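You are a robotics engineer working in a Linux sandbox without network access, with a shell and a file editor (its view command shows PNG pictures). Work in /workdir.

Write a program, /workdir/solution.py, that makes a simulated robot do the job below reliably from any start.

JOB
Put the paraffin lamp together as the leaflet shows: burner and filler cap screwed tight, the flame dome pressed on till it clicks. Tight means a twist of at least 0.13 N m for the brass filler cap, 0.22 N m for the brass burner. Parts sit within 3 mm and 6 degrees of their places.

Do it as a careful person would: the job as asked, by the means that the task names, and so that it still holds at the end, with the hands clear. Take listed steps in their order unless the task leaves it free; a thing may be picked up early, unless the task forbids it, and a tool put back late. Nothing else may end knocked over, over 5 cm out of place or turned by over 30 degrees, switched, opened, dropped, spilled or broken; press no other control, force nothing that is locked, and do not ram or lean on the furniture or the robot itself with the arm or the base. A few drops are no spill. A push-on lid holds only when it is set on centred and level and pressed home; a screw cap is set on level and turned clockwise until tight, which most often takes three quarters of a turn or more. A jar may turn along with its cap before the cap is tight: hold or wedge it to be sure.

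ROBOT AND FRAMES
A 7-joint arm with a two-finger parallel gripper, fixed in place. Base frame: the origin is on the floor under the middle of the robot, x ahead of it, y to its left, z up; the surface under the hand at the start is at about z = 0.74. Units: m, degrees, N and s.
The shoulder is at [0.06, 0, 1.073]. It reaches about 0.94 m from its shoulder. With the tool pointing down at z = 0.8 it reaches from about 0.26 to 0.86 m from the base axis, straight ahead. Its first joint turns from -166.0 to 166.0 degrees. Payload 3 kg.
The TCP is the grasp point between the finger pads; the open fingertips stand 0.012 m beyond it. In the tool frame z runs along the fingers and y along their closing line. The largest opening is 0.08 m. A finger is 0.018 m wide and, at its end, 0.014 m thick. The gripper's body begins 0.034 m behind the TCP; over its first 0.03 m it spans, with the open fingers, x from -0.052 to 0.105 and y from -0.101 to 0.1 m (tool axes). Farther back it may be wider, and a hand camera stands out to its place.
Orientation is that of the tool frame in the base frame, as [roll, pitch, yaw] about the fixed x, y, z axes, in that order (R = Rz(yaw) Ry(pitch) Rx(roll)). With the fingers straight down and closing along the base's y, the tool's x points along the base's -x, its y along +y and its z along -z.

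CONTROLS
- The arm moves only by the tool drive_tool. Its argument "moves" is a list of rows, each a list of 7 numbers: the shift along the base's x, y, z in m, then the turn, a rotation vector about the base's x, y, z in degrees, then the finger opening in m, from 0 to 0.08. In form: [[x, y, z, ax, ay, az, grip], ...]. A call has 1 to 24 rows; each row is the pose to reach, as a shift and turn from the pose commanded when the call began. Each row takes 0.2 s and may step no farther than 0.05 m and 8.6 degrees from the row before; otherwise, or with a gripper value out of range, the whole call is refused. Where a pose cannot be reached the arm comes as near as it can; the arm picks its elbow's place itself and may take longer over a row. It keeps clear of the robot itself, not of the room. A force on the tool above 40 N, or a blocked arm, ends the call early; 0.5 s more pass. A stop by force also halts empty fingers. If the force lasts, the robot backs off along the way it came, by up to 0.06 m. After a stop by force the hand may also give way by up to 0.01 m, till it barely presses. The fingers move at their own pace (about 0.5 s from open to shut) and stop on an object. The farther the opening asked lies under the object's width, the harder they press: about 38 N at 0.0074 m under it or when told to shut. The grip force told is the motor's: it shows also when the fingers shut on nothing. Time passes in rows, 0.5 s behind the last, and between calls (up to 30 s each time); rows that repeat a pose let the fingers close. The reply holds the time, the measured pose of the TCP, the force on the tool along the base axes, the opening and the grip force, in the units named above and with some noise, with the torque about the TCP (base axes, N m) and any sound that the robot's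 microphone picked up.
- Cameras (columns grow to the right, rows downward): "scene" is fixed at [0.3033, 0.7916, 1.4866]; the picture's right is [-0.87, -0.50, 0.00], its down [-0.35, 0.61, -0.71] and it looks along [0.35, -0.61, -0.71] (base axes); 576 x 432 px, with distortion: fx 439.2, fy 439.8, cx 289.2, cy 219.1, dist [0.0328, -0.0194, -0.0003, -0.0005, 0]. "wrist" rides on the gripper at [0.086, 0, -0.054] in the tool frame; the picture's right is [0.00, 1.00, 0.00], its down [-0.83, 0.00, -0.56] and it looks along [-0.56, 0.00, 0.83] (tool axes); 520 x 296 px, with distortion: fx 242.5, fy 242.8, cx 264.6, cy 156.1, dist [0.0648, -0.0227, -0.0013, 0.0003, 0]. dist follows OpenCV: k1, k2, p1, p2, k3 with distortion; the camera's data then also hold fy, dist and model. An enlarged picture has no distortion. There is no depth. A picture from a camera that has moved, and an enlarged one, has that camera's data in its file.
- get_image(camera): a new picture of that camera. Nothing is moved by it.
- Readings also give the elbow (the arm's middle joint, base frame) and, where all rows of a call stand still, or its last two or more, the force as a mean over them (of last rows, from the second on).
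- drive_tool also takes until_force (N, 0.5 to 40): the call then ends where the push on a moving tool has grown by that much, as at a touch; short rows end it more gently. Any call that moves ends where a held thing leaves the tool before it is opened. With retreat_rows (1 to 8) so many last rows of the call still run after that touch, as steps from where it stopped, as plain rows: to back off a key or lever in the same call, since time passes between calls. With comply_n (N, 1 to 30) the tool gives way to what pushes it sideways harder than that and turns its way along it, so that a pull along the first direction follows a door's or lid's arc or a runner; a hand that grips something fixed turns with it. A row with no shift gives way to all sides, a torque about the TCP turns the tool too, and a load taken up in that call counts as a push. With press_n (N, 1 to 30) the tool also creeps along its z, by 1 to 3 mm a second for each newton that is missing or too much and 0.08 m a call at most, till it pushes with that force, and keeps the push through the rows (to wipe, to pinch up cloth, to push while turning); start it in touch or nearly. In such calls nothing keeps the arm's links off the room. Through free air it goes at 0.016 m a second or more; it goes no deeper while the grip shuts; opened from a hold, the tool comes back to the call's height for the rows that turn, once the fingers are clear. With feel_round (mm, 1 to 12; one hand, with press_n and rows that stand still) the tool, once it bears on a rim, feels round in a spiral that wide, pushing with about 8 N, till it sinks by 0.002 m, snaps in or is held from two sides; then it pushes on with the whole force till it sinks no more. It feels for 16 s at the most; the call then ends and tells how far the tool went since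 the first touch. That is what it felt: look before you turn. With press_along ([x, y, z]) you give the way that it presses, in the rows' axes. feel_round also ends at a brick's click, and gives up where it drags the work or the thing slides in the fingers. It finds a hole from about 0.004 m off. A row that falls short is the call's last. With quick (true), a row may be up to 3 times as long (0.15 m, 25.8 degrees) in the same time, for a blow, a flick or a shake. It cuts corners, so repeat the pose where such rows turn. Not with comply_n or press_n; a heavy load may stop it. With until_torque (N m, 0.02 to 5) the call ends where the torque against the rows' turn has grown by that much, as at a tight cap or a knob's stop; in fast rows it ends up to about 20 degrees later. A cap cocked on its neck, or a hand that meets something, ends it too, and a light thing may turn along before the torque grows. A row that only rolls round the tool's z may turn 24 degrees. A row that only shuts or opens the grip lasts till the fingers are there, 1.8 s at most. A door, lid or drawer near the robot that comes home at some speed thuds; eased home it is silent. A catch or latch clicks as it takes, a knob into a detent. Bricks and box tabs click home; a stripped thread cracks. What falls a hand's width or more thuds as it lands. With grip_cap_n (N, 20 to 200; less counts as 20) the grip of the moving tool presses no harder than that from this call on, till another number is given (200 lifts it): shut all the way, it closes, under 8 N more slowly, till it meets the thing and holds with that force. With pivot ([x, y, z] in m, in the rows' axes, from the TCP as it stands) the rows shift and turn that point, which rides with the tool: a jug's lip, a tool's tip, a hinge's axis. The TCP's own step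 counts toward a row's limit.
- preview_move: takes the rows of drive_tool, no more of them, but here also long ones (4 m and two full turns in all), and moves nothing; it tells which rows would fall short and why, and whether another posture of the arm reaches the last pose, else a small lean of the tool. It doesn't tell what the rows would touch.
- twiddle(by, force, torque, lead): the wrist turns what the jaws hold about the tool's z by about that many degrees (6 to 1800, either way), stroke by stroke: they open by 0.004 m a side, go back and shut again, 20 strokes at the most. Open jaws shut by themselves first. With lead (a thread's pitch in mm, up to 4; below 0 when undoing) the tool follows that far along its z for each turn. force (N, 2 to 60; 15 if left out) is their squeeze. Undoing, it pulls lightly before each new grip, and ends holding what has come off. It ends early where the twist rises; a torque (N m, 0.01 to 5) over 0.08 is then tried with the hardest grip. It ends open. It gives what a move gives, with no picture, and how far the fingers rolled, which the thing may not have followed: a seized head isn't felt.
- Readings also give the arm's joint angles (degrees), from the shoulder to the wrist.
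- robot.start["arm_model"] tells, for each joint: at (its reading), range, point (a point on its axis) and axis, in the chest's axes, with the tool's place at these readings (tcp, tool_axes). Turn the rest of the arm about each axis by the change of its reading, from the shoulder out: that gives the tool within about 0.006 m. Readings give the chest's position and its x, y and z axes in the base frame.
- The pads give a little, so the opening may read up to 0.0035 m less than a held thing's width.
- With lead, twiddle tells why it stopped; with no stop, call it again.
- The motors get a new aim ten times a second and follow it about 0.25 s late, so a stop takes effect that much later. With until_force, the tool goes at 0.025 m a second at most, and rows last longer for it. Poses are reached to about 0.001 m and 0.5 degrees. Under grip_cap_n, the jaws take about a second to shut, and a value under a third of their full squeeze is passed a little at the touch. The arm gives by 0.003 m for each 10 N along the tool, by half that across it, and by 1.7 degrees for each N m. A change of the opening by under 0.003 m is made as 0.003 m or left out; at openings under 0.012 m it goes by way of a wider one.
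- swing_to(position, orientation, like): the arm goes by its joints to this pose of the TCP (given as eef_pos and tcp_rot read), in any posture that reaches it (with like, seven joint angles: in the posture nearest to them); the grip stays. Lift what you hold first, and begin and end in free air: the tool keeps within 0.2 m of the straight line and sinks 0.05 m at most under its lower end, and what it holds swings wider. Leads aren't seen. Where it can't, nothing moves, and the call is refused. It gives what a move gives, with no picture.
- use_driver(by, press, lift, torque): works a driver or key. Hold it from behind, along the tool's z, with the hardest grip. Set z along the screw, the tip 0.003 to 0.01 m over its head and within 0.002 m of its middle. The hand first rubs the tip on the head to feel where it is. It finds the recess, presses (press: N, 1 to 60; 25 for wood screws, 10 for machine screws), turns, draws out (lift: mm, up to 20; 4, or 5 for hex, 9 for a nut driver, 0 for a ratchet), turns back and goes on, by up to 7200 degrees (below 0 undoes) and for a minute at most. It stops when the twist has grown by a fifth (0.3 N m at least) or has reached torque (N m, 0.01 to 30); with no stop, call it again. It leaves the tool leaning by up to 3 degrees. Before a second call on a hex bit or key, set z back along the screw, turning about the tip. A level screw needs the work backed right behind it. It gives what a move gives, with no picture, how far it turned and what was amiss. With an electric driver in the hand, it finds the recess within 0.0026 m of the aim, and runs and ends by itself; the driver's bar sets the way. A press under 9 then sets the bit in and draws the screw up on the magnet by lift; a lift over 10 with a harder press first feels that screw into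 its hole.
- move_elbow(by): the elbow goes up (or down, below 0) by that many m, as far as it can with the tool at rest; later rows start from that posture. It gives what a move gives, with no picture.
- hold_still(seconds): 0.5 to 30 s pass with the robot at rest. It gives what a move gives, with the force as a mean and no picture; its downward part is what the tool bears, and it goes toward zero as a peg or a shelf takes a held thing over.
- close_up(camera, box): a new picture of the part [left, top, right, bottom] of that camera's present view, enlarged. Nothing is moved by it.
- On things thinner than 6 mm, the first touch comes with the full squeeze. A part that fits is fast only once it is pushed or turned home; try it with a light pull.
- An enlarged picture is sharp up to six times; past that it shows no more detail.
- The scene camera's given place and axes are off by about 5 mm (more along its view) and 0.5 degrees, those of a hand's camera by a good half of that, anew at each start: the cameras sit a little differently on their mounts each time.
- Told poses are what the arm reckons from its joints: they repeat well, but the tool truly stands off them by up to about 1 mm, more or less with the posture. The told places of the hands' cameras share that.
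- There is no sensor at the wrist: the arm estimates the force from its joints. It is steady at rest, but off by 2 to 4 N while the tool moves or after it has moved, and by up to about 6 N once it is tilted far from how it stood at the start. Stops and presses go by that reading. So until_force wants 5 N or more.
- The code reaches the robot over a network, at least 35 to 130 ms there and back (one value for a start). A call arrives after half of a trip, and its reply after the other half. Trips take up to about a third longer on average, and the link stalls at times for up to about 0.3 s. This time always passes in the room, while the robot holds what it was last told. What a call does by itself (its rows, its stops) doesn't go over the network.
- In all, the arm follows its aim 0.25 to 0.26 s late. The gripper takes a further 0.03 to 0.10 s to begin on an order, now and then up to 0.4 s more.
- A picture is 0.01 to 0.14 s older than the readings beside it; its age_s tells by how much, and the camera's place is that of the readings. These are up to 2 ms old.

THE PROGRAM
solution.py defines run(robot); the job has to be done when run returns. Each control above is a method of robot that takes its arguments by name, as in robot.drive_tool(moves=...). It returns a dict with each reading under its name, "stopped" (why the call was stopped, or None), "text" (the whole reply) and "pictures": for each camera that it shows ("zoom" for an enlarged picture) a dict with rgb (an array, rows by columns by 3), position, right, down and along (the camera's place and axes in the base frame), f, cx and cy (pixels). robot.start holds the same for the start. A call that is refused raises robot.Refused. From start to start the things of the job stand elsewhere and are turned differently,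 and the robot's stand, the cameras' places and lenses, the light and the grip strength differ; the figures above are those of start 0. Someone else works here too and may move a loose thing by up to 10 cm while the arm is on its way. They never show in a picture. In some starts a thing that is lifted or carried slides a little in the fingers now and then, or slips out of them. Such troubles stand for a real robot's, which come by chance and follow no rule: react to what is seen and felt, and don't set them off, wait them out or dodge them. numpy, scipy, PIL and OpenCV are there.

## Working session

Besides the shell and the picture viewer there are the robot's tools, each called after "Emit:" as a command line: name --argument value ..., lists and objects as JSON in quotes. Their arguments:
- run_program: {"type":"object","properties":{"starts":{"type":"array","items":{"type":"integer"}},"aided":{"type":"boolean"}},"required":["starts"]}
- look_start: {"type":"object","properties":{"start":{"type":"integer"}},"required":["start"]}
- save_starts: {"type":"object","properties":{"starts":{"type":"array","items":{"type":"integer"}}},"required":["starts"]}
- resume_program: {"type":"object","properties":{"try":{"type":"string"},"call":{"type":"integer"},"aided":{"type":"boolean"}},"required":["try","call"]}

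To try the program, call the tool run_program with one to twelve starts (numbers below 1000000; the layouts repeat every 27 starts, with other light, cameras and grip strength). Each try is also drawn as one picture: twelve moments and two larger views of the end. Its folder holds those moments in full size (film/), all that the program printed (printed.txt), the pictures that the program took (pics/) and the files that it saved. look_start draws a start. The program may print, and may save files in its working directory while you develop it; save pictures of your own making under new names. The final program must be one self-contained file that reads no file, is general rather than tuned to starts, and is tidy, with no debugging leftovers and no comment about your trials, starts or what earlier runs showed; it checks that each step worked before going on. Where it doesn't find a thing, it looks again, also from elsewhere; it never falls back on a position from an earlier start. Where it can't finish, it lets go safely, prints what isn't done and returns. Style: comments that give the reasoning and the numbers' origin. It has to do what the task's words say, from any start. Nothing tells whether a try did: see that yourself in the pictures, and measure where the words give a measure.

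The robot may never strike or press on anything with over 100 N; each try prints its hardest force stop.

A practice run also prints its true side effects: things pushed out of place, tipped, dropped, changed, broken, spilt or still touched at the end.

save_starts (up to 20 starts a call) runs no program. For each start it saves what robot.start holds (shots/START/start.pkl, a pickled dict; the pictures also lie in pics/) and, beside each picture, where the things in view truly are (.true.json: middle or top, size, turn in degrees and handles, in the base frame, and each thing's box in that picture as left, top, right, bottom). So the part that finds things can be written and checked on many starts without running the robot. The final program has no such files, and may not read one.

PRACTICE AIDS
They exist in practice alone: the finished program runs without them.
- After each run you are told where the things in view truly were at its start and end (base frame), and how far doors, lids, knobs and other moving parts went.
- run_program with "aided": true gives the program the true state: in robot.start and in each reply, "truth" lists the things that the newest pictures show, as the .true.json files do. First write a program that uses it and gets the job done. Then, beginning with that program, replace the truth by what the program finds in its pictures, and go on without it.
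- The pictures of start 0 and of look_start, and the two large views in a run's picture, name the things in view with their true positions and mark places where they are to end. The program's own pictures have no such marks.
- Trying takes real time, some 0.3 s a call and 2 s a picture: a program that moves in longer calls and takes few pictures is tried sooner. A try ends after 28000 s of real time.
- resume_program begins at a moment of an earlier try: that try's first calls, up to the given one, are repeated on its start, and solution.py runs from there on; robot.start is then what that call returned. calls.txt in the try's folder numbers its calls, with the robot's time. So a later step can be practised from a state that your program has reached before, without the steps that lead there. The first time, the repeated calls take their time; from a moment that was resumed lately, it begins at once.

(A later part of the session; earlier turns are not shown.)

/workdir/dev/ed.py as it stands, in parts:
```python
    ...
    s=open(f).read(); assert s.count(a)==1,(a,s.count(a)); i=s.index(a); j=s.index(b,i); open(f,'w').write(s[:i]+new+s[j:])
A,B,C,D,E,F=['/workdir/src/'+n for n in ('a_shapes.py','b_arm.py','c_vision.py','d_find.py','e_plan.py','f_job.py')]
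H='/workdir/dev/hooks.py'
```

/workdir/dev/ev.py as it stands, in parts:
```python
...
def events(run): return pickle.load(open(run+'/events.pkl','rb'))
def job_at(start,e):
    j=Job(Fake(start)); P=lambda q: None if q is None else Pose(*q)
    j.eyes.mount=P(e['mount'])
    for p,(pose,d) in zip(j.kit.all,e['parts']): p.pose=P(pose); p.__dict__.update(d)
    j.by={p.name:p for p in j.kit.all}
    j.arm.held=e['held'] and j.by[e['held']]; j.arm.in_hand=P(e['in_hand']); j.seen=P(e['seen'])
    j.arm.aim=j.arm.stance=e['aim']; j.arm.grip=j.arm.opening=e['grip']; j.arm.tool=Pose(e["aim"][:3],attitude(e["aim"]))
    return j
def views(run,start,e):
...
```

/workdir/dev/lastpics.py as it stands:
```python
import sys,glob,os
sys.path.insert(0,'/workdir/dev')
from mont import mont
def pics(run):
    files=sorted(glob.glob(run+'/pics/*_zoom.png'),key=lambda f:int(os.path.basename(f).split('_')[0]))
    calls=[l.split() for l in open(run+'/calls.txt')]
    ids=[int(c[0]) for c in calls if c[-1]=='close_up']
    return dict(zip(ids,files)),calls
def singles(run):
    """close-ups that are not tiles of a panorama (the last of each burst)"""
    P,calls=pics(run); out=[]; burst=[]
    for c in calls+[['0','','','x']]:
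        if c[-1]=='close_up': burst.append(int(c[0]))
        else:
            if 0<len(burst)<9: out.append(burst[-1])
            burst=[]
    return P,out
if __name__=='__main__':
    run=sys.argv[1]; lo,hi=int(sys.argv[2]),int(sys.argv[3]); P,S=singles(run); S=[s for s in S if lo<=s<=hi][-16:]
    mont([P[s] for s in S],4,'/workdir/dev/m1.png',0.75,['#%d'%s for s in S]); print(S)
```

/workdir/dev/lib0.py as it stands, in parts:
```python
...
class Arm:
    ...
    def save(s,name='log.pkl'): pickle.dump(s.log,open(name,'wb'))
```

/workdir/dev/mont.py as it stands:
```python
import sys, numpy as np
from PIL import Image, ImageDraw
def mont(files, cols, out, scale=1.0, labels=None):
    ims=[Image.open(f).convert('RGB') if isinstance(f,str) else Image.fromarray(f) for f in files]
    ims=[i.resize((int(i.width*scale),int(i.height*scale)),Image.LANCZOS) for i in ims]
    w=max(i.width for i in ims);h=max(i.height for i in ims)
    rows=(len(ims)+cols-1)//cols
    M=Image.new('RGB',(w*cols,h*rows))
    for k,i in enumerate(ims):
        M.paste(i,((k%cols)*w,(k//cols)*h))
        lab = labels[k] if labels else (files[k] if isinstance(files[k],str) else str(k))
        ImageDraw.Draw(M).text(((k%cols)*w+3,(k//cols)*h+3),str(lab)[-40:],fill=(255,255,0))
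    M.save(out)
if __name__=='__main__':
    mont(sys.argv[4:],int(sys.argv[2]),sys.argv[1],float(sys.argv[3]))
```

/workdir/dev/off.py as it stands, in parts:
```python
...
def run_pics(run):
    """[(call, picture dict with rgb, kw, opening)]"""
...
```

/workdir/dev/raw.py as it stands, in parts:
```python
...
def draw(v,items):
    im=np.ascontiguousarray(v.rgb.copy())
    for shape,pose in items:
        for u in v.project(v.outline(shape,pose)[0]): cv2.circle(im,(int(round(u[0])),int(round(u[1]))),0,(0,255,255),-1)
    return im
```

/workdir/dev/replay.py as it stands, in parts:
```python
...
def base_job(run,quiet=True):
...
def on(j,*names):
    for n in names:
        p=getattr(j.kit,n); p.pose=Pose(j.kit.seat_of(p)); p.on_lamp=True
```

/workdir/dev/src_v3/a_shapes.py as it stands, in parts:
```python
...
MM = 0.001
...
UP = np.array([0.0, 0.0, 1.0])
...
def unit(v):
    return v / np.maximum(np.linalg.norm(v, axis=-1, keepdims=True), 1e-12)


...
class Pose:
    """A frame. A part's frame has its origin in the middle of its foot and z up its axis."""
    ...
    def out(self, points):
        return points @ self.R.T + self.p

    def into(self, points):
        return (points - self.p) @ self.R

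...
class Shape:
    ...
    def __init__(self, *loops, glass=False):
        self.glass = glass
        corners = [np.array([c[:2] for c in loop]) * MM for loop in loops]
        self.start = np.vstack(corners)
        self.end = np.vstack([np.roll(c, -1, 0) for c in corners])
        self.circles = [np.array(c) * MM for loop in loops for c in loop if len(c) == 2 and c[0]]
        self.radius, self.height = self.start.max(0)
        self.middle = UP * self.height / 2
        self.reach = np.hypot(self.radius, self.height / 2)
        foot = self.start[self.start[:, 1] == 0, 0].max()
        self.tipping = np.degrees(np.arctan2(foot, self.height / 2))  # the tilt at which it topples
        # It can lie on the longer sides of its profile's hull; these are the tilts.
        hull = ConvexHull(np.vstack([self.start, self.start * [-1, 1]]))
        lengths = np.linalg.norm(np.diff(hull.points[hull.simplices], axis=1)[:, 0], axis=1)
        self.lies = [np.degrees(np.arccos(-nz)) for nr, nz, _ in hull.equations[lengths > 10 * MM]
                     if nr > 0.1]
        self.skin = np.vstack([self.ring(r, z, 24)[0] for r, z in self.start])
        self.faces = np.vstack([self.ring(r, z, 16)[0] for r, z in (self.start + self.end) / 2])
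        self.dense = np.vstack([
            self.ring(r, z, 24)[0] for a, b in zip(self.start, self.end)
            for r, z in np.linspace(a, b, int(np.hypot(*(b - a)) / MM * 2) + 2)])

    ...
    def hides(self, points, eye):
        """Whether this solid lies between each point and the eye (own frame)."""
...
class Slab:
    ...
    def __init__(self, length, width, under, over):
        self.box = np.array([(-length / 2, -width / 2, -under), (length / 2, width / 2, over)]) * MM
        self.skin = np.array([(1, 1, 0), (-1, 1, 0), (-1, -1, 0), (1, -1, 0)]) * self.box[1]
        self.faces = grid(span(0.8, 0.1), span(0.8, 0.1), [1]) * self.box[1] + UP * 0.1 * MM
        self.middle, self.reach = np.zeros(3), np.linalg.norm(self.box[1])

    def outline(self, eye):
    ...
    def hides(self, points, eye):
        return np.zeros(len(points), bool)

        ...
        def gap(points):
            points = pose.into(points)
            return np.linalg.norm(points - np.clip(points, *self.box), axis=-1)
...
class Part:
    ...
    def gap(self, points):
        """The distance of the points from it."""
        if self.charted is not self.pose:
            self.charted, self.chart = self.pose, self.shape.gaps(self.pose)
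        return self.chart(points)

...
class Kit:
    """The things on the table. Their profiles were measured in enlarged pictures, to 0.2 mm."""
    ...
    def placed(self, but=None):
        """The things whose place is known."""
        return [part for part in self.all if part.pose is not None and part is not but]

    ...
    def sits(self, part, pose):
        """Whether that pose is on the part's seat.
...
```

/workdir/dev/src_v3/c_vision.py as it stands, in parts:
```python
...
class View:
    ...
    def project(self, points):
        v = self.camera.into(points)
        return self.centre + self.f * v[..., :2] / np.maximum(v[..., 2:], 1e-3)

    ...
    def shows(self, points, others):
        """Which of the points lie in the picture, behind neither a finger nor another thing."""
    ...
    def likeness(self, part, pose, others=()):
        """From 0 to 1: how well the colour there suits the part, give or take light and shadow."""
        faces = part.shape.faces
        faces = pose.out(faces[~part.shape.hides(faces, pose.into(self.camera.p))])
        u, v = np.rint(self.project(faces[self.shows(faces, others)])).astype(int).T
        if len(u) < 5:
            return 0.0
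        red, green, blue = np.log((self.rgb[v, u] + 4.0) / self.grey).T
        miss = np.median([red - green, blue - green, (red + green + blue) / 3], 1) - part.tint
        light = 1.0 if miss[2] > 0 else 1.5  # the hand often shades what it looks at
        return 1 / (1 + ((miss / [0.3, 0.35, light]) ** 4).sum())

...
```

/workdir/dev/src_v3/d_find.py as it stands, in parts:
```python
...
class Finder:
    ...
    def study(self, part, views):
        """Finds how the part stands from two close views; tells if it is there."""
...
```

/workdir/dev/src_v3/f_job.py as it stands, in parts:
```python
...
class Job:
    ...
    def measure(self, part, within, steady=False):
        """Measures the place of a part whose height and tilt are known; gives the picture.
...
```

View /workdir/dev/m1.png

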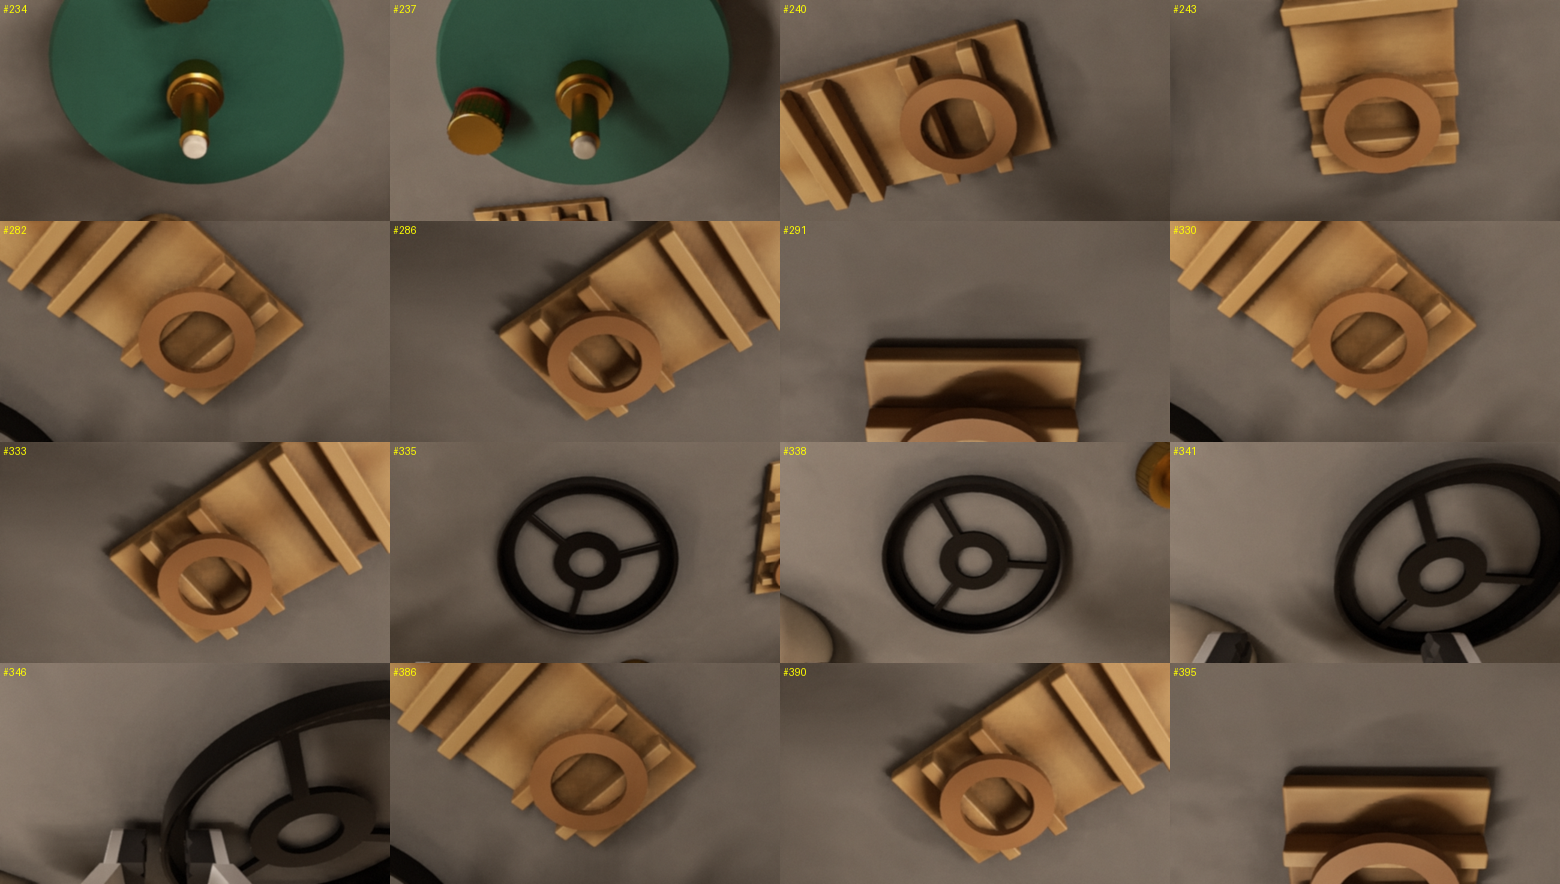

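```bash
cd /workdir; cat > dev/g6.py <<'E'
import sys; sys.path.insert(0,'/workdir/dev')
from replay import *
j,get,panos=base_job('runs/048_start113'); kit=j.kit; on(j,'red','cap','wick'); f=j.finder
print(mm(kit.board.pose.p), mm(kit.cork.pose.p), kit.board.gap(kit.cork.middle))
judge=f.judge
def jj(part,pose,views,shift,turns=(0,0,0)):
    r=judge(part,pose,views,shift,turns)
    if len(views)>1: print('   judge %.2f'%r[0],mm(r[1].p),round(r[1].tilt), kit.board.gap(r[1].out(part.shape.middle)))
    return r
f.judge=jj
f.study(kit.cork,[get(240),get(243)])
for n in (120,112,114,123):
    j,get,panos=base_job('runs/048_start%d'%n); print(n,mm(j.kit.board.pose.p))
E
python dev/g6.py; grep -h "find washer board" runs/0[34]*/printed.txt | sed 's/.*board//' | awk '{print $4,$5}' | tr -d '[](),' | awk '{print int($1+0.5)}' | sort -n | uniq -c | head -30; python dev/lastpics.py runs/048_start123 70 175
```

```text
[ 413.4 -499.   747.3] [ 443.9 -493.9  740. ] 0.001253760855709607
   judge 0.31 [ 445.9 -494.8  739.5] 8 0.001795096992920464
   judge 0.00 [ 446.6 -492.3  744.6] 2 0.0
   judge 0.05 [ 404.  -465.   752.8] 75 0.004891642894785778
   judge 0.00 [ 437.1 -491.6  755.3] 178 0.0
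   judge 0.31 [ 438.1 -483.4  767.1] 76 0.011296701016979781
   judge 0.36 [ 460.5 -485.3  725. ] 61 0.017320070969169096
   judge 0.00 [ 436.9 -489.6  754. ] 0 0.0
   judge 0.00 [ 436.9 -489.6  754. ] 0 0.0
   judge 0.37 [ 460.2 -485.4  720.8] 118 0.0233574638674906
study cork washer 0.37 [ 463.6 -484.5  719. ] moved [ 19.7   9.4 -21. ] tilt 62.3 
120 [527.8  57.5 745.2]
112 [562.9 -95.8 745.3]
114 [644.3 -88.2 743.2]
123 [445.5 -89.3 745.1]
      7 -498
      1 -126
      5 -125
      2 -124
      4 -121
      2 -120
     11 -119
      2 -118
      7 -117
      4 -116
      8 -115
     10 -114
      7 -113
      4 -112
      2 -111
     11 -110
      1 -109
      1 -108
      1 -91
      1 -62
      1 2
      1 29
      2 30
      4 56
      2 95
      1 96
      1 736
     22 742
     21 743
     50 744
[75, 78, 83, 89, 92, 95, 100, 103, 106, 109, 155, 158, 161, 166, 169, 172]
```

View /workdir/dev/m1.png

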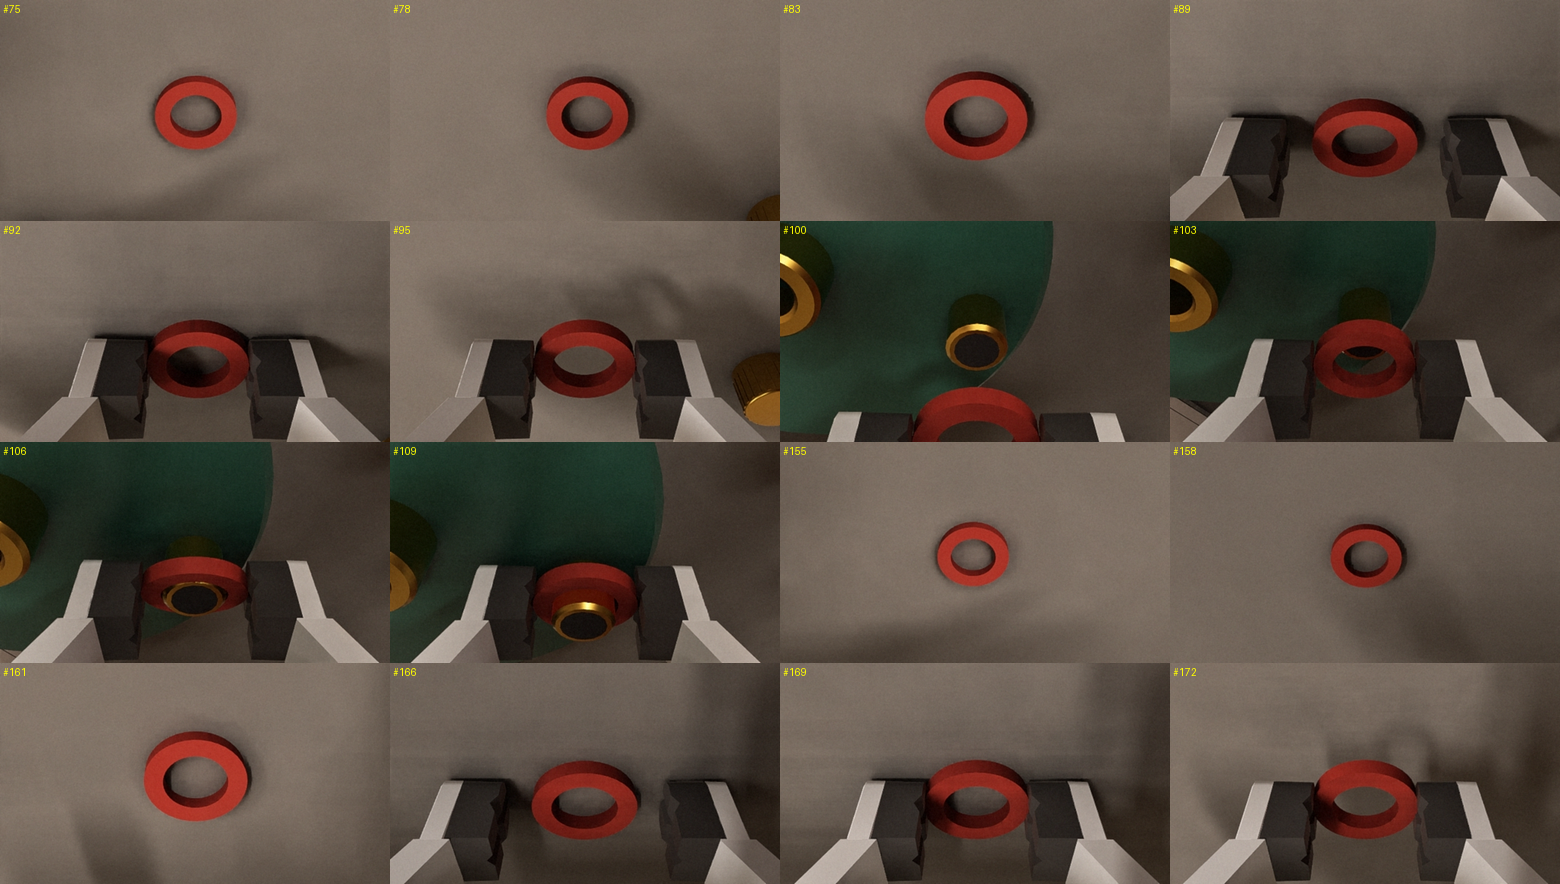

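```bash
cd /workdir; cat > dev/g7.py <<'E'
import sys; sys.path.insert(0,'/workdir/dev')
from replay import *
j,get,panos=base_job('runs/048_start113'); kit=j.kit; on(j,'red','cap','wick'); f=j.finder
ring=kit.ring
f.study(ring,[get(335),get(338)])
ims=[]
for i,w,op in ((341,4,.08),(346,1,.0173)):
    v=get(i,op); j.eyes.zoom=lambda *a: v
    try: j.measure(ring,w*MM,True)
    except Trouble as t: print(t)
    ims.append(draw(v,[(ring.shape,ring.pose)]))
Image.fromarray(np.hstack(ims)).resize((1560,444)).save('dev/m2.png')
E
python dev/g7.py; grep -v close_up runs/048_start113/calls.txt | awk '$1>330 && $1<352' | tr '\n' '|'; echo; python - <<'E'
import glob,re,collections,numpy as np
R=collections.defaultdict(list)
for f in glob.glob('/workdir/runs/0[34]*/printed.txt'):
    for l in open(f):
        m=re.search(r'measure ([a-z ]+) \[.*share (\S+)',l)
        if m: R[m[1]].append(float(m[2]))
for k,v in R.items(): print(k,len(v),sorted(v)[:10],np.median(v))
E
python - <<'E'
import sys; sys.path.insert(0,'/workdir/dev')
from lastpics import *
print(singles('/workdir/runs/048_start112')[1])
E
grep -v close_up runs/048_start112/calls.txt | awk '$1>440 && $1<520' | tr '\n' '|'
```

```text
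study shade ring 0.73 [ 479.4 -646.5  738.3] moved [-1.7  1.7 -1.7] tilt 1.0 
measure shade ring [ 479.5 -646.4  738.3] moved [ 0.1  0.1 -0. ] share 0.41 
the shade ring is not where it was
measure shade ring [ 480.8 -647.6  738.3] moved [ 1.4 -1.2  0. ] share 0.46 
331 386.9 s drive_tool|334 395.4 s drive_tool|336 399.6 s drive_tool|339 403.2 s drive_tool|342 405.0 s drive_tool|343 406.6 s drive_tool|344 408.3 s drive_tool|347 409.6 s drive_tool|348 411.6 s drive_tool|349 413.4 s drive_tool|350 417.0 s drive_tool|
red washer 120 [0.41, 0.64, 0.68, 0.69, 0.71, 0.71, 0.71, 0.72, 0.73, 0.75] 0.97
filler neck 65 [0.83, 0.85, 0.86, 0.86, 0.86, 0.86, 0.86, 0.87, 0.87, 0.87] 0.93
filler cap 166 [0.01, 0.07, 0.12, 0.27, 0.45, 0.51, 0.55, 0.6, 0.6, 0.61] 0.785
wick tube 128 [0.49, 0.62, 0.67, 0.68, 0.68, 0.68, 0.68, 0.68, 0.7, 0.71] 0.83
burner neck 91 [0.43, 0.53, 0.77, 0.8, 0.8, 0.81, 0.81, 0.82, 0.84, 0.84] 0.91
cork washer 97 [0.55, 0.65, 0.67, 0.67, 0.68, 0.69, 0.71, 0.73, 0.75, 0.77] 0.88
burner 268 [0.48, 0.53, 0.57, 0.59, 0.59, 0.61, 0.64, 0.65, 0.66, 0.67] 0.905
shade ring 164 [0.41, 0.46, 0.47, 0.49, 0.49, 0.49, 0.49, 0.49, 0.49, 0.49] 0.78
chimney holder 157 [0.51, 0.53, 0.53, 0.54, 0.59, 0.67, 0.67, 0.67, 0.68, 0.68] 0.86
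flame dome 111 [0.25, 0.43, 0.53, 0.64, 0.78, 0.79, 0.82, 0.83, 0.84, 0.85] 0.96
glass chimney 89 [0.37, 0.38, 0.38, 0.48, 0.52, 0.54, 0.56, 0.57, 0.59, 0.6] 0.74
shade 66 [0.6, 0.61, 0.63, 0.64, 0.65, 0.65, 0.65, 0.67, 0.68, 0.69] 0.9
[40, 45, 50, 55, 60, 65, 70, 73, 76, 79, 85, 88, 91, 97, 100, 108, 111, 114, 117, 120, 125, 128, 131, 135, 138, 145, 148, 152, 187, 190, 193, 196, 199, 204, 207, 210, 214, 216, 219, 226, 229, 232, 235, 238, 244, 247, 250, 254, 257, 260, 267, 270, 272, 275, 278, 283, 286, 289, 293, 297, 300, 308, 310, 314, 341, 356, 359, 362, 365, 368, 373, 376, 379, 384, 387, 395, 398, 401, 404, 407, 412, 415, 418, 422, 425, 432, 435, 438, 441, 444, 449, 452, 455, 459, 462, 469, 472, 482, 485, 488, 491, 494, 499, 502, 505, 510, 513, 520, 525, 528, 531, 534, 539, 542, 545, 549, 553, 557, 564, 567]
442 600.8 s drive_tool|445 602.9 s drive_tool|446 604.8 s drive_tool|447 606.6 s drive_tool|450 608.7 s drive_tool|453 610.7 s drive_tool|456 614.2 s drive_tool|460 617.4 s drive_tool|463 621.4 s drive_tool|464 622.6 s drive_tool|465 624.3 s drive_tool|466 625.5 s drive_tool|467 627.8 s drive_tool|470 632.3 s drive_tool|473 634.9 s drive_tool|474 636.4 s drive_tool|475 637.8 s drive_tool|476 642.3 s drive_tool|477 644.3 s drive_tool|478 646.0 s drive_tool|479 647.4 s drive_tool|480 649.3 s drive_tool|483 653.8 s drive_tool|486 658.2 s drive_tool|489 662.6 s drive_tool|492 665.5 s drive_tool|495 667.4 s drive_tool|496 669.9 s drive_tool|497 671.7 s drive_tool|500 673.3 s drive_tool|503 675.3 s drive_tool|506 680.2 s drive_tool|511 683.3 s drive_tool|514 688.7 s drive_tool|515 689.9 s drive_tool|516 691.8 s drive_tool|517 693.0 s drive_tool|518 695.3 s drive_tool|
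```

View /workdir/dev/m2.png

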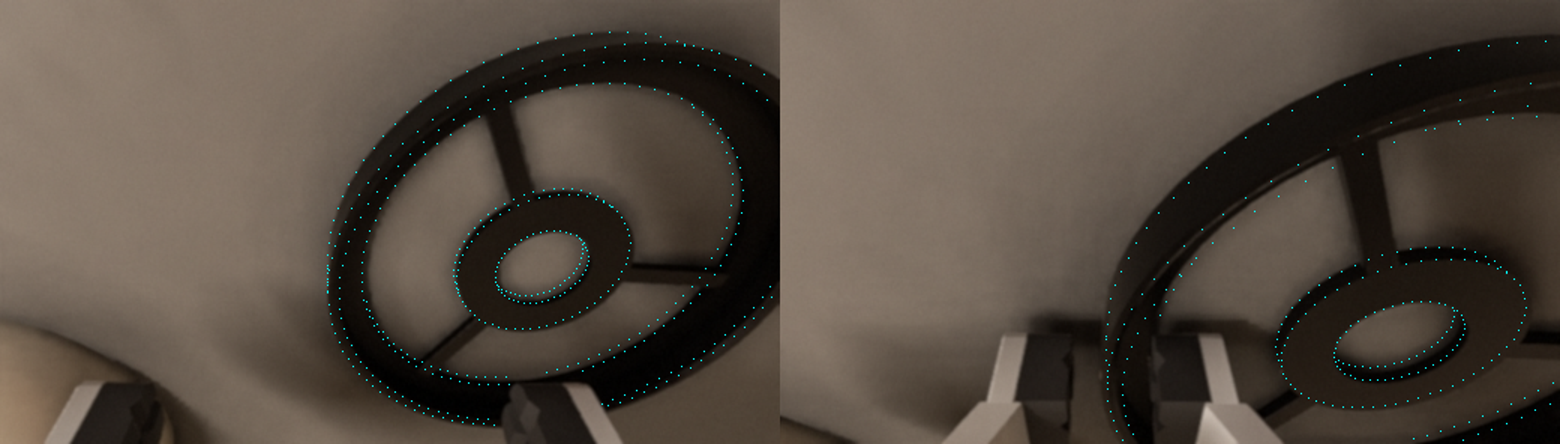

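```bash
cd /workdir; python - <<'E'
import glob,re,collections,numpy as np
R=collections.defaultdict(list)
for f in glob.glob('/workdir/runs/0[34]*/printed.txt'):
    for l in open(f):
        m=re.search(r'held ([a-z ]+) \[.*share (\S+) was',l)
        if m: R[m[1]].append(float(m[2]))
for k,v in R.items(): print(k,len(v),sorted(v)[:10],np.median(v))
for n in (112,116,117,119,122):
    C=[l.split() for l in open('/workdir/runs/048_start%d/calls.txt'%n)]
    out=[];t=0;prev=''
    for c in C:
        if c[-1]!='close_up': out.append('%.1f'%(float(c[1])-t) if c[-1]=='drive_tool' else 'E')
        elif prev!='close_up': out.append('|')
        t=float(c[1]); prev=c[-1]
    print(n,' '.join(out),'\n')
E
grep -h "pressed" runs/04[0-7]*/printed.txt | grep "\] \[" | head -20 | cut -c1-150; grep -h "slipped \[" runs/04[0-7]*/printed.txt | cut -c1-150 | head -12
```

```text
red washer 118 [0.0, 0.0, 0.3, 0.32, 0.45, 0.48, 0.72, 0.75, 0.79, 0.81] 0.97
filler cap 114 [0.66, 0.81, 0.82, 0.84, 0.84, 0.86, 0.86, 0.87, 0.89, 0.9] 0.95
wick tube 152 [0.51, 0.52, 0.7, 0.7, 0.71, 0.71, 0.72, 0.73, 0.73, 0.73] 0.88
cork washer 122 [0.74, 0.76, 0.76, 0.76, 0.76, 0.76, 0.76, 0.76, 0.77, 0.77] 0.81
burner 142 [0.8, 0.8, 0.8, 0.81, 0.82, 0.82, 0.82, 0.83, 0.84, 0.85] 0.94
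shade ring 122 [0.49, 0.71, 0.77, 0.78, 0.78, 0.78, 0.78, 0.79, 0.8, 0.8] 0.84
chimney holder 106 [0.54, 0.57, 0.57, 0.69, 0.81, 0.81, 0.81, 0.81, 0.83, 0.83] 0.88
flame dome 84 [0.86, 0.89, 0.91, 0.92, 0.92, 0.92, 0.93, 0.93, 0.93, 0.93] 0.97
glass chimney 70 [0.58, 0.61, 0.64, 0.65, 0.67, 0.67, 0.68, 0.69, 0.69, 0.69] 0.75
shade 83 [0.61, 0.64, 0.67, 0.71, 0.72, 0.74, 0.74, 0.75, 0.75, 0.76] 0.93
112 2.1 | 2.5 | 2.4 | 33.5 | 4.4 | 2.0 | 4.0 | 4.3 | 1.8 | 3.6 | 13.8 | 4.2 | 2.5 | 1.7 1.4 3.3 1.2 | 1.1 | 1.7 | 4.2 | 2.2 | 4.0 3.4 1.2 1.7 1.4 2.3 | 4.1 | 4.2 | 4.1 | 2.9 | 1.6 1.9 1.8 | 1.3 | 1.7 | 4.1 | 2.1 | 3.2 1.6 1.6 1.5 2.0 | 4.1 | 4.5 3.8 | 1.7 2.2 1.3 1.0 1.3 4.7 1.2 1.3 3.6 1.2 4.7 1.5 1.3 3.6 1.5 4.7 1.6 1.3 3.6 1.3 4.7 1.7 1.3 1.4 1.3 0.8 1.0 2.2 1.3 1.2 1.9 1.2 3.1 | 4.1 | 2.7 | 4.2 | 2.7 | 1.8 2.4 1.8 | 1.3 | 1.7 | 4.3 | 2.1 | 2.9 | 4.1 1.2 2.0 1.6 2.4 | 4.1 | 3.8 | 4.2 | 2.7 | 1.7 1.4 3.3 1.2 | 1.5 | 1.8 | 3.4 | 2.1 | 3.2 | 3.1 1.2 2.1 1.2 2.0 | 4.2 | 4.0 | 4.1 | 2.6 | 1.7 1.9 1.8 | 1.3 | 1.7 | 4.6 | 2.1 | 3.2 | 3.5 1.0 1.6 1.5 2.0 | 4.2 | 4.8 3.8 | 1.7 2.1 1.2 1.0 1.5 4.7 1.6 1.3 3.6 1.3 4.7 1.6 1.3 3.8 1.5 4.7 1.2 1.3 3.6 1.1 4.6 1.1 1.6 3.4 3.2 | 1.7 3.5 1.2 1.7 1.2 0.9 1.1 2.2 1.6 1.1 1.8 1.3 1.7 | 4.2 | 3.2 | 4.2 | 3.6 | 1.7 1.6 1.8 | 1.3 | 1.7 | 5.2 | 2.1 | 3.6 2.9 1.2 1.7 1.4 2.4 | 4.2 | 3.7 | 4.1 | 4.2 | 1.7 1.9 1.8 | 1.8 | 1.7 | 4.2 | 2.0 | 5.5 1.7 1.6 1.3 2.5 | 4.2 | 3.1 | 3.7 | 3.5 | 1.8 1.9 1.8 | 1.8 | 1.7 | 3.2 | 2.1 | 3.7 1.2 1.7 1.2 2.3 | 4.2 | 2.3 1.5 1.4 4.5 2.0 1.7 1.4 1.9 | 4.2 | 4.0 | 4.1 | 2.5 | 1.6 2.5 1.8 | 1.3 | 1.7 | 4.6 | 2.1 | 5.1 1.2 1.9 1.2 2.3 | 4.1 | 4.5 | 4.2 | 4.2 | 1.7 2.7 1.9 | 1.8 | 1.6 | 6.8 | 2.1 | 4.1 3.5 | 3.9 1.2 2.3 1.2 4.1 | 2.9 | 1.6 1.2 1.1 2.4 

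116 1.9 | 2.3 | 2.3 | 32.8 | 4.5 | 1.7 | 4.0 | 4.4 E | 1.8 | 3.6 | 13.5 2.8 | 4.1 | 2.6 | 1.6 1.4 2.9 1.2 | 1.2 | 1.6 | 5.3 | 2.0 | 4.0 1.2 1.5 1.2 2.3 | 4.1 | 4.2 | 4.0 | 3.6 | 1.6 1.8 1.8 | 1.7 | 1.6 | 4.3 | 2.0 | 2.2 | 6.3 1.5 1.5 1.2 2.7 | 4.3 | 4.5 3.8 E | 1.6 2.2 1.1 1.0 1.4 4.6 1.4 1.2 3.5 1.5 4.6 1.7 1.2 3.5 1.4 4.6 1.6 1.2 3.6 1.9 4.8 1.4 1.2 1.2 1.2 0.7 1.2 2.2 1.1 1.3 1.7 1.2 3.2 | 4.1 | 2.9 | 4.1 | 3.6 | 1.6 2.4 1.8 | 1.2 | 1.6 | 3.4 | 2.1 | 2.9 | 4.0 1.1 1.8 1.4 2.3 | 4.1 | 3.3 | 4.1 | 2.7 | 1.6 1.4 3.1 1.1 | 1.5 | 1.7 | 3.1 | 2.0 | 3.2 | 3.4 1.1 2.0 1.2 1.9 | 4.1 | 3.0 | 4.2 | 4.4 2.8 | 1.6 1.8 1.7 | 1.7 | 1.7 | 4.0 | 2.1 | 3.1 | 3.3 1.1 1.6 1.2 1.7 | 4.2 | 5.3 | 1.6 2.0 1.2 1.0 1.6 4.7 1.6 1.1 3.6 1.4 4.6 1.6 1.2 3.6 1.8 4.8 1.6 1.3 3.6 1.9 4.6 1.6 1.6 4.3 3.9 | 1.6 3.4 1.2 1.6 1.2 0.7 1.0 2.1 1.7 1.1 1.8 1.2 2.5 | 4.1 | 3.3 | 4.1 | 3.6 | 1.6 1.6 1.8 | 1.2 | 1.6 | 4.0 | 2.1 | 1.9 | 3.7 2.8 1.2 1.5 1.4 2.2 | 4.1 | 3.0 | 4.1 | 4.3 | 1.6 1.8 1.8 | 1.7 | 1.6 | 3.8 | 2.0 | 5.5 1.2 1.6 1.1 2.6 | 4.2 | 4.2 | 4.2 E | 2.9 | 1.6 1.8 1.7 | 1.7 | 1.6 | 4.1 | 2.0 | 3.6 1.1 1.6 1.2 1.9 | 4.1 | 2.1 1.4 1.4 4.6 1.1 1.6 1.4 1.7 | 4.1 | 3.0 | 4.0 | 2.4 | 1.6 2.3 1.8 | 1.4 | 1.6 | 4.1 | 2.1 | 4.9 1.2 2.0 1.1 2.3 | 4.0 | 4.3 | 2.9 | 3.7 2.8 | 1.6 2.0 1.7 | 1.7 | 1.6 | 6.9 3.9 | 2.0 | 4.0 3.4 | 3.9 1.0 2.2 1.1 3.9 | 4.3 | 1.5 1.2 1.0 3.8 

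117 2.5 | 2.4 | 2.4 | 33.2 | 4.1 | 1.8 E | 3.8 | 4.4 | 1.8 | 3.6 | 10.9 2.7 | 4.3 | 2.4 | 1.6 1.4 2.3 1.2 | 1.2 | 1.7 | 3.8 | 2.0 | 3.9 1.1 1.6 1.4 2.7 | 4.1 | 3.3 | 4.1 | 2.4 | 1.7 1.7 1.8 | 1.2 | 1.6 | 3.0 | 2.0 | 2.5 | 4.9 1.2 1.6 1.2 1.9 | 4.1 | 4.4 3.8 E | 1.6 2.2 1.2 0.9 1.4 5.2 1.6 1.1 3.6 1.1 4.8 1.4 1.2 3.6 1.3 4.6 1.6 1.2 3.6 1.2 4.6 1.7 1.2 1.2 1.2 0.8 0.9 2.1 1.6 1.2 1.8 1.2 3.1 | 4.1 | 3.4 | 4.3 | 2.9 | 1.6 2.3 1.8 | 1.2 | 1.7 | 3.4 | 2.1 | 2.9 | 4.0 1.0 1.8 1.4 2.5 | 4.2 | 3.4 | 4.3 | 3.8 | 1.6 1.4 2.7 1.2 | 1.0 | 1.6 | 3.3 | 2.1 | 3.2 | 3.1 1.1 2.0 1.1 2.4 | 4.1 | 3.5 | 4.2 | 3.3 | 1.7 1.7 1.8 | 1.2 | 1.6 | 4.8 | 2.1 | 3.2 | 3.3 1.2 1.5 1.4 2.0 | 4.2 | 4.7 3.8 E | 1.7 2.0 1.1 1.0 1.0 4.6 1.6 1.2 3.5 1.2 4.7 1.6 1.2 3.6 1.2 4.6 1.8 1.2 3.6 1.3 4.7 1.8 1.5 4.5 4.2 | 1.7 3.3 1.2 1.6 1.2 0.7 1.1 2.1 1.6 1.0 1.8 1.1 2.4 | 4.1 | 3.1 | 4.1 | 3.7 | 1.6 1.6 1.8 | 1.3 | 1.7 | 3.5 | 2.1 | 3.7 2.9 1.2 1.5 1.4 2.1 | 4.1 | 3.7 | 4.0 | 3.8 | 1.6 1.8 1.8 | 1.2 | 1.6 | 4.4 | 2.0 | 5.3 1.2 1.6 1.1 2.4 | 4.2 | 3.3 | 4.1 | 4.1 | 1.7 1.7 1.8 | 1.3 | 1.7 | 3.7 | 2.0 | 3.6 1.2 1.6 1.1 2.3 | 4.1 | 2.1 1.3 1.4 4.6 1.2 1.5 1.4 1.7 | 4.1 | 3.3 | 4.1 | 2.5 | 1.7 2.3 1.8 | 1.4 | 1.6 | 4.3 | 2.1 | 5.2 1.1 1.8 1.2 2.2 | 4.2 | 4.0 | 3.4 | 5.1 | 1.6 2.0 1.8 | 1.4 | 1.7 | 6.2 | 2.1 | 4.1 3.3 | 3.9 1.1 2.2 1.0 3.4 | 4.2 | 1.5 1.1 1.0 2.2 

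119 2.1 | 2.5 | 2.3 | 33.1 | 4.5 E | 1.7 | 3.7 | 4.3 | 1.7 | 3.6 | 15.9 | 4.3 | 4.5 | 1.6 1.4 2.9 1.1 | 1.2 | 1.6 | 2.5 | 2.0 | 3.9 1.1 1.6 1.3 2.4 | 4.1 | 1.9 1.8 3.5 1.2 1.7 1.2 1.8 | 4.1 | 3.9 | 4.0 | 2.6 | 1.6 1.8 1.7 | 1.2 | 1.6 | 3.6 | 2.0 | 2.6 1.0 1.5 1.2 2.5 | 4.1 | 4.4 3.8 E | 1.6 2.1 1.2 0.9 1.2 4.6 1.1 1.2 3.5 1.0 4.6 1.6 1.1 3.6 1.1 4.6 1.4 1.2 3.5 1.2 4.6 1.1 1.2 1.2 1.1 0.8 0.8 2.2 1.6 1.1 1.8 1.1 3.1 | 4.1 | 3.8 | 3.5 | 2.9 | 1.6 2.4 1.7 | 1.6 | 1.6 | 4.5 | 2.0 | 2.9 | 4.0 1.2 1.7 1.6 2.2 | 4.3 | 3.7 | 4.2 | 4.0 | 1.6 1.3 2.9 1.1 | 1.0 | 1.7 | 3.5 | 2.0 | 3.2 | 2.9 1.2 1.9 1.2 2.3 | 4.1 | 3.2 | 4.1 | 2.5 | 1.6 1.8 1.7 | 1.2 | 1.7 | 3.1 | 2.0 | 3.1 | 3.4 1.2 1.5 1.4 1.9 | 4.1 | 4.7 3.8 | 1.6 2.1 1.2 0.9 1.0 4.6 1.2 1.1 3.6 1.1 4.6 1.4 1.1 3.6 1.2 4.5 1.6 1.2 3.5 1.2 5.1 1.1 1.6 4.5 4.1 | 1.6 3.4 1.1 1.6 1.2 0.7 0.9 2.2 1.1 1.2 1.7 1.2 2.2 | 4.1 | 3.2 | 3.3 | 3.0 | 1.6 1.5 1.8 | 1.2 | 1.6 | 3.9 | 2.1 | 3.6 2.8 1.1 1.6 1.3 2.4 | 4.0 | 4.0 | 4.5 | 4.3 2.8 | 1.6 1.7 1.8 | 1.2 | 1.6 | 5.6 | 2.0 | 5.3 1.4 1.6 1.1 2.7 | 4.0 | 3.6 | 4.9 | 5.5 | 1.6 1.8 1.7 | 1.7 | 1.6 | 3.9 | 2.1 | 3.6 1.1 1.6 1.1 2.3 | 4.1 | 2.3 1.4 1.3 4.7 1.1 1.6 1.3 1.7 | 4.0 | 2.9 | 4.0 | 2.3 | 1.6 2.4 1.7 | 1.2 | 1.6 | 4.0 | 2.0 | 4.9 1.2 1.8 1.1 2.2 | 4.0 | 8.8 | 4.1 | 3.3 | 1.6 2.0 1.8 | 1.2 | 1.6 | 6.5 3.6 | 2.1 | 4.1 3.4 | 3.9 1.2 2.1 1.2 4.2 | 3.4 | 1.5 1.2 1.0 2.9 

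122 2.1 | 2.5 | 2.3 | 32.7 | 4.7 | 1.7 | 3.6 | 4.2 | 1.8 | 3.6 | 12.6 3.0 | 4.4 | 2.8 | 1.6 1.5 2.9 1.3 | 1.5 | 1.8 | 4.6 | 2.1 | 4.4 1.2 1.7 1.4 2.9 | 4.0 | 3.3 | 4.1 E | 2.7 | 1.6 1.9 1.8 | 1.7 | 1.7 | 3.3 | 2.1 | 2.7 1.2 1.6 1.5 2.7 | 4.1 | 5.1 E | 1.7 2.2 1.2 1.1 1.4 4.7 1.6 1.3 3.6 1.2 4.7 2.1 1.2 3.6 2.0 4.7 2.2 1.2 3.6 1.2 4.8 1.5 1.2 1.2 1.2 0.9 1.0 2.2 1.7 1.2 1.9 1.2 3.1 | 4.1 E | 3.7 | 4.2 E | 2.8 | 1.7 2.6 1.8 | 1.3 | 1.7 | 4.4 | 2.1 | 2.9 | 4.1 1.0 1.8 1.5 2.3 | 4.2 | 3.5 | 4.1 | 4.0 | 1.7 1.4 3.3 1.2 | 1.5 | 1.7 | 3.5 | 2.0 | 3.4 | 3.3 1.0 2.0 1.2 2.6 | 4.2 | 4.0 | 4.2 | 2.9 | 1.6 1.9 1.8 | 1.7 | 1.7 | 4.4 | 2.2 | 3.3 | 3.2 1.5 1.6 1.4 3.0 | 4.2 E | 5.3 E | 1.7 2.0 1.3 1.0 1.2 4.7 1.9 1.2 3.7 1.2 4.7 1.8 1.3 3.6 1.3 4.6 1.5 1.2 3.7 1.6 4.8 1.6 1.6 3.4 3.0 | 1.7 3.5 1.2 1.7 1.2 0.8 1.0 2.2 1.5 1.2 1.8 1.3 2.0 | 4.1 E | 3.7 E | 4.4 E | 4.0 | 1.7 1.6 1.8 | 1.3 | 1.7 | 4.4 | 2.1 | 3.8 2.8 1.2 1.6 1.5 2.1 | 4.1 | 3.6 | 3.6 | 3.4 | 1.6 1.9 1.8 | 1.8 | 1.7 | 4.2 | 2.1 | 5.6 1.3 1.6 1.2 2.6 | 4.2 | 4.6 | 4.2 E | 2.5 | 1.7 1.9 1.9 | 1.3 | 1.7 | 4.7 | 2.1 | 3.8 1.0 1.6 1.3 1.9 | 4.1 | 2.1 1.5 1.4 3.8 1.2 1.6 1.4 1.8 | 4.1 | 3.3 | 4.1 | 6.4 | 1.7 2.4 1.8 | 1.5 | 1.7 | 4.5 | 2.1 | 5.2 1.3 1.8 1.2 2.4 | 4.1 | 4.5 | 4.3 | 3.8 | 1.7 2.0 1.8 | 1.5 | 1.7 | 6.5 | 2.1 | 4.3 3.4 | 4.0 1.4 2.3 1.2 3.5 | 4.2 | 1.6 1.2 1.0 2.3 

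#480/135 pressed [-0.2 -0.3  0.3 -0.1 -0.1  0. ] [-1.7, 0.2, 4.0]
#571/172 pressed [ 0.1 -0.5  0.2  0.1 -0.   0. ] [-1.3, 0.3, 4.5]
#1001/617 pressed [ 0.3 -0.   0.5 -0.  -0.1  0. ] [-1.1, -0.6, 3.7]
#774/440 pressed [ 0.2 -0.4  0.3  0.2 -0.1  0.1] [-3.1, -0.7, 3.7]
#1213/634 pressed [ 0.2 -0.1  1.6  0.3  0.   0.1] [-3.0, 0.8, 4.0]
#1151/695 pressed [-0.   0.7  0.8  0.3  0.1 -0.1] [-1.1, -1.7, 3.0]
#178/31 slipped [  0.   -0.1   1.6 -21.   -0.    0. ] [-2.1, 0.2, 3.9] 0.31
#350/85 slipped [  0.3   0.2   1.3 -32.2   0.    0. ] [-1.2, 0.4, 2.5] 0.38
#274/68 slipped [  0.8   0.6   1.6 -20.4   0.    0.1] [2.3, 3.1, 1.3] 0.29
#448/123 slipped [  0.4  -0.1   2.  -27.5  -0.2  -0.1] [-0.2, -0.4, 5.6] 0.37
#251/90 slipped [ -0.7  -0.5   2.1 -25.6  -0.   -0.2] [-2.3, -1.8, 6.3] 0.29
#549/250 slipped [  0.5  -0.5   0.8 -33.5  -0.    0. ] [2.6, 0.2, 1.9] 0.34
#240/83 slipped [  0.4  -0.2   1.8 -21.5  -0.1   0. ] [-1.9, -0.9, 4.7] 0.35
#557/270 slipped [  0.1  -0.5   1.2 -21.3   0.   -0.1] [-1.9, -0.8, 3.9] 0.09
#276/105 slipped [  0.3  -0.    2.8 -21.3   0.1  -0.1] [-1.4, 2.0, 6.4] 0.13
#570/265 slipped [  0.7  -0.2   1.7 -26.8   0.1   0.1] [0.7, 1.1, 3.3] 0.19
#240/84 slipped [  0.6   0.4   1.1 -23.1   0.2   0. ] [3.2, -0.2, 3.0] 0.31
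#477/221 slipped [  0.3   0.5   1.6 -28.7   0.   -0.3] [0.4, -0.5, 4.9] 0.51
```

```bash
cd /workdir; cat dev/ed.py; cat > dev/p9.py <<'E'
import sys; sys.path.insert(0,'/workdir/dev')
def sub(f,a,b):
    f='/workdir/src/'+f; s=open(f).read(); assert s.count(a)==1,(f,a,s.count(a)); open(f,'w').write(s.replace(a,b))

# colour samples away from the outline
sub('a_shapes.py','''        self.faces = np.vstack([self.ring(r, z, 16)[0] for r, z in (self.start + self.end) / 2])
''','''        # Points in the middle of its broader faces, and the normals there, to take its colour from.
        broad = [(a, b) for a, b in zip(self.start, self.end) if np.hypot(*(b - a)) > 2 * MM]
        self.faces = np.vstack([self.ring(*(a + b) / 2, 24)[0] for a, b in broad])
        self.facing = np.vstack([self.ring(*unit(b - a)[::-1] * [1, -1], 24)[0] for a, b in broad])
''')
sub('a_shapes.py','''        self.middle, self.reach = np.zeros(3), np.linalg.norm(self.box[1])
''','''        self.middle, self.reach, self.facing = np.zeros(3), np.linalg.norm(self.box[1]), UP
''')
sub('c_vision.py','''        faces = part.shape.faces
        faces = pose.out(faces[~part.shape.hides(faces, pose.into(self.camera.p))])
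''','''        shape, eye = part.shape, pose.into(self.camera.p)
        # A face that is seen edge on lies on the outline, where the background mixes in.
        faces = shape.faces[np.abs((unit(eye - shape.faces) * shape.facing).sum(1)) > 0.3]
        faces = pose.out(faces[~shape.hides(faces, eye)])
''')
E
python dev/p9.py; cat > dev/t_tint2.py <<'E'
import sys; sys.path.insert(0,'/workdir/dev')
from ev import *
import collections
R=collections.defaultdict(list)
def med(v,faces,pose,others):
    faces=pose.out(faces)
    u, w = np.rint(v.project(faces[v.shows(faces, others)])).astype(int).T
    if len(u)<5: return np.full(3,np.nan)
    red, green, blue = np.log((v.rgb[w, u] + 4.0) / v.grey).T
    return np.median([red - green, blue - green, (red + green + blue) / 3], 1)
def tints(v,part,pose,others):
    s=part.shape; eye=pose.into(v.camera.p)
    old=np.vstack([s.ring(r, z, 16)[0] for r, z in (s.start + s.end) / 2])
    new=s.faces[np.abs((unit(eye - s.faces) * s.facing).sum(1)) > 0.3]
    return np.r_[med(v,old[~s.hides(old,eye)],pose,others),med(v,new[~s.hides(new,eye)],pose,others)]
for run in sys.argv[1:]:
    try: start,E=events(run); run_pics(run)
    except Exception: continue
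    for e in E:
        if e['kind']!='study': continue
        j=job_at(start,e); part=j.by[e['args'][0]]; k=j.kit.all.index(part)
        if e['after'][k] is None or np.allclose(e['after'][k][0],e['parts'][k][0][0]): continue
        pose=Pose(*e['after'][k]); get=views(run,start,e)
        if j.kit.sits(part,pose): continue
        for i in e['args'][1][1]:
            R[part.name,'tilted' if pose.tilt>10 else 'table'].append(tints(get(i),part,pose,j.kit.placed(but=part)))
np.set_printoptions(precision=2)
pickle.dump(dict(R),open('/tmp/tints2.pkl','wb'))
kit=Kit(); by={p.name:p for p in kit.all}
def like(a,t):
    m=a-t; s=np.c_[np.full(len(a),.3),np.full(len(a),.35),np.where(m[:,2]>0,1,1.5)]; return np.nan_to_num(1/(1+((m/s)**4).sum(1)))
for k in sorted(R):
    a=np.array(R[k]); t=by[k[0]].tint
    print('%-15s %-6s n=%3d'%(*k,len(a)),t,'old',np.nanmedian(a[:,:3],0),np.percentile(like(a[:,:3],t),[2,10,30]),'new',np.nanmedian(a[:,3:],0),np.percentile(like(a[:,3:],t),[2,10,30]))
E
time python dev/t_tint2.py $(ls -d runs/03[5-9]* runs/04[0-7]*)
```

```text
def sub(f,old,new):
    s=open(f).read(); assert s.count(old)==1,(f,old,s.count(old))
    open(f,'w').write(s.replace(old,new))
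def between(f,a,b,new):
    s=open(f).read(); assert s.count(a)==1,(a,s.count(a)); i=s.index(a); j=s.index(b,i); open(f,'w').write(s[:i]+new+s[j:])
A,B,C,D,E,F=['/workdir/src/'+n for n in ('a_shapes.py','b_arm.py','c_vision.py','d_find.py','e_plan.py','f_job.py')]
H='/workdir/dev/hooks.py'
burner          table  n= 50 [ 0.38 -1.   -0.8 ] old [ 0.36 -1.03 -1.11] [0.64 0.77 0.89] new [ 0.37 -1.09 -1.04] [0.4  0.49 0.67]
chimney holder  table  n= 60 [ 0.38 -1.   -0.8 ] old [ 0.4  -1.06 -1.35] [0.63 0.73 0.87] new [ 0.42 -1.08 -1.34] [0.64 0.69 0.86]
chimney holder  tilted n= 26 [ 0.38 -1.   -0.8 ] old [ 0.34 -0.93 -1.22] [0.12 0.32 0.85] new [ 0.34 -0.99 -1.23] [0.21 0.72 0.91]
cork washer     table  n= 46 [ 0.28 -0.4  -0.1 ] old [ 0.3  -0.42 -0.26] [0.99 1.   1.  ] new [ 0.29 -0.41 -0.2 ] [0.99 1.   1.  ]
filler cap      table  n= 52 [ 0.3 -0.9 -0.6] old [ 0.3  -0.93 -0.74] [0.93 0.97 0.99] new [ 0.32 -1.07 -0.84] [0.71 0.78 0.89]
flame dome      table  n= 46 [0 0 0] old [ 0.05 -0.04 -0.39] [0.92 0.96 0.98] new [ 0.06 -0.04 -0.26] [0.87 0.93 0.96]
flame dome      tilted n= 32 [0 0 0] old [-0.01 -0.03 -0.61] [0.56 0.8  0.9 ] new [ 0.01 -0.03 -0.59] [0.57 0.82 0.95]
glass chimney   table  n= 32 [-0.05  0.    0.15] old [-0.03  0.01 -0.22] [0.98 0.99 0.99] new [-0.03  0.01 -0.21] [0.98 0.99 0.99]
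glass chimney   tilted n= 12 [-0.05  0.    0.15] old [-0.03  0.01 -0.3 ] [0.99 0.99 0.99] new [-0.04  0.01 -0.28] [0.99 0.99 0.99]
red washer      table  n= 50 [ 1.  -0.1 -0.4] old [ 1.07 -0.13 -0.71] [0.89 0.95 0.98] new [ 1.07 -0.13 -0.63] [0.93 0.96 0.99]
red washer      tilted n= 44 [ 1.  -0.1 -0.4] old [ 1.01 -0.11 -0.52] [0.88 0.98 0.99] new [ 1.01 -0.11 -0.47] [0.9  0.98 1.  ]
shade           table  n= 30 [-0.05  0.    0.45] old [-0.02  0.    0.37] [1. 1. 1.] new [-0.03  0.01  0.44] [1. 1. 1.]
shade           tilted n= 24 [-0.05  0.    0.45] old [ 0.   -0.02  0.06] [0.98 0.98 0.99] new [ 0.   -0.03  0.12] [0.99 0.99 0.99]
shade ring      table  n= 64 [ 0.08 -0.09 -1.45] old [ 0.07 -0.06 -1.86] [0.84 0.95 0.99] new [ 0.09 -0.07 -1.88] [0.82 0.94 0.98]
shade ring      tilted n=  4 [ 0.08 -0.09 -1.45] old [ 0.09 -0.07 -1.87] [0.95 0.96 0.98] new [ 0.09 -0.05 -1.82] [0.88 0.91 0.98]
wick tube       table  n= 46 [ 0.1  -0.25 -0.3 ] old [ 0.13 -0.35 -0.58] [0.65 0.86 0.95] new [ 0.05 -0.08 -0.4 ] [0.84 0.9  0.93]
real	2m12.767s
user	2m9.959s
sys	0m1.395s
```

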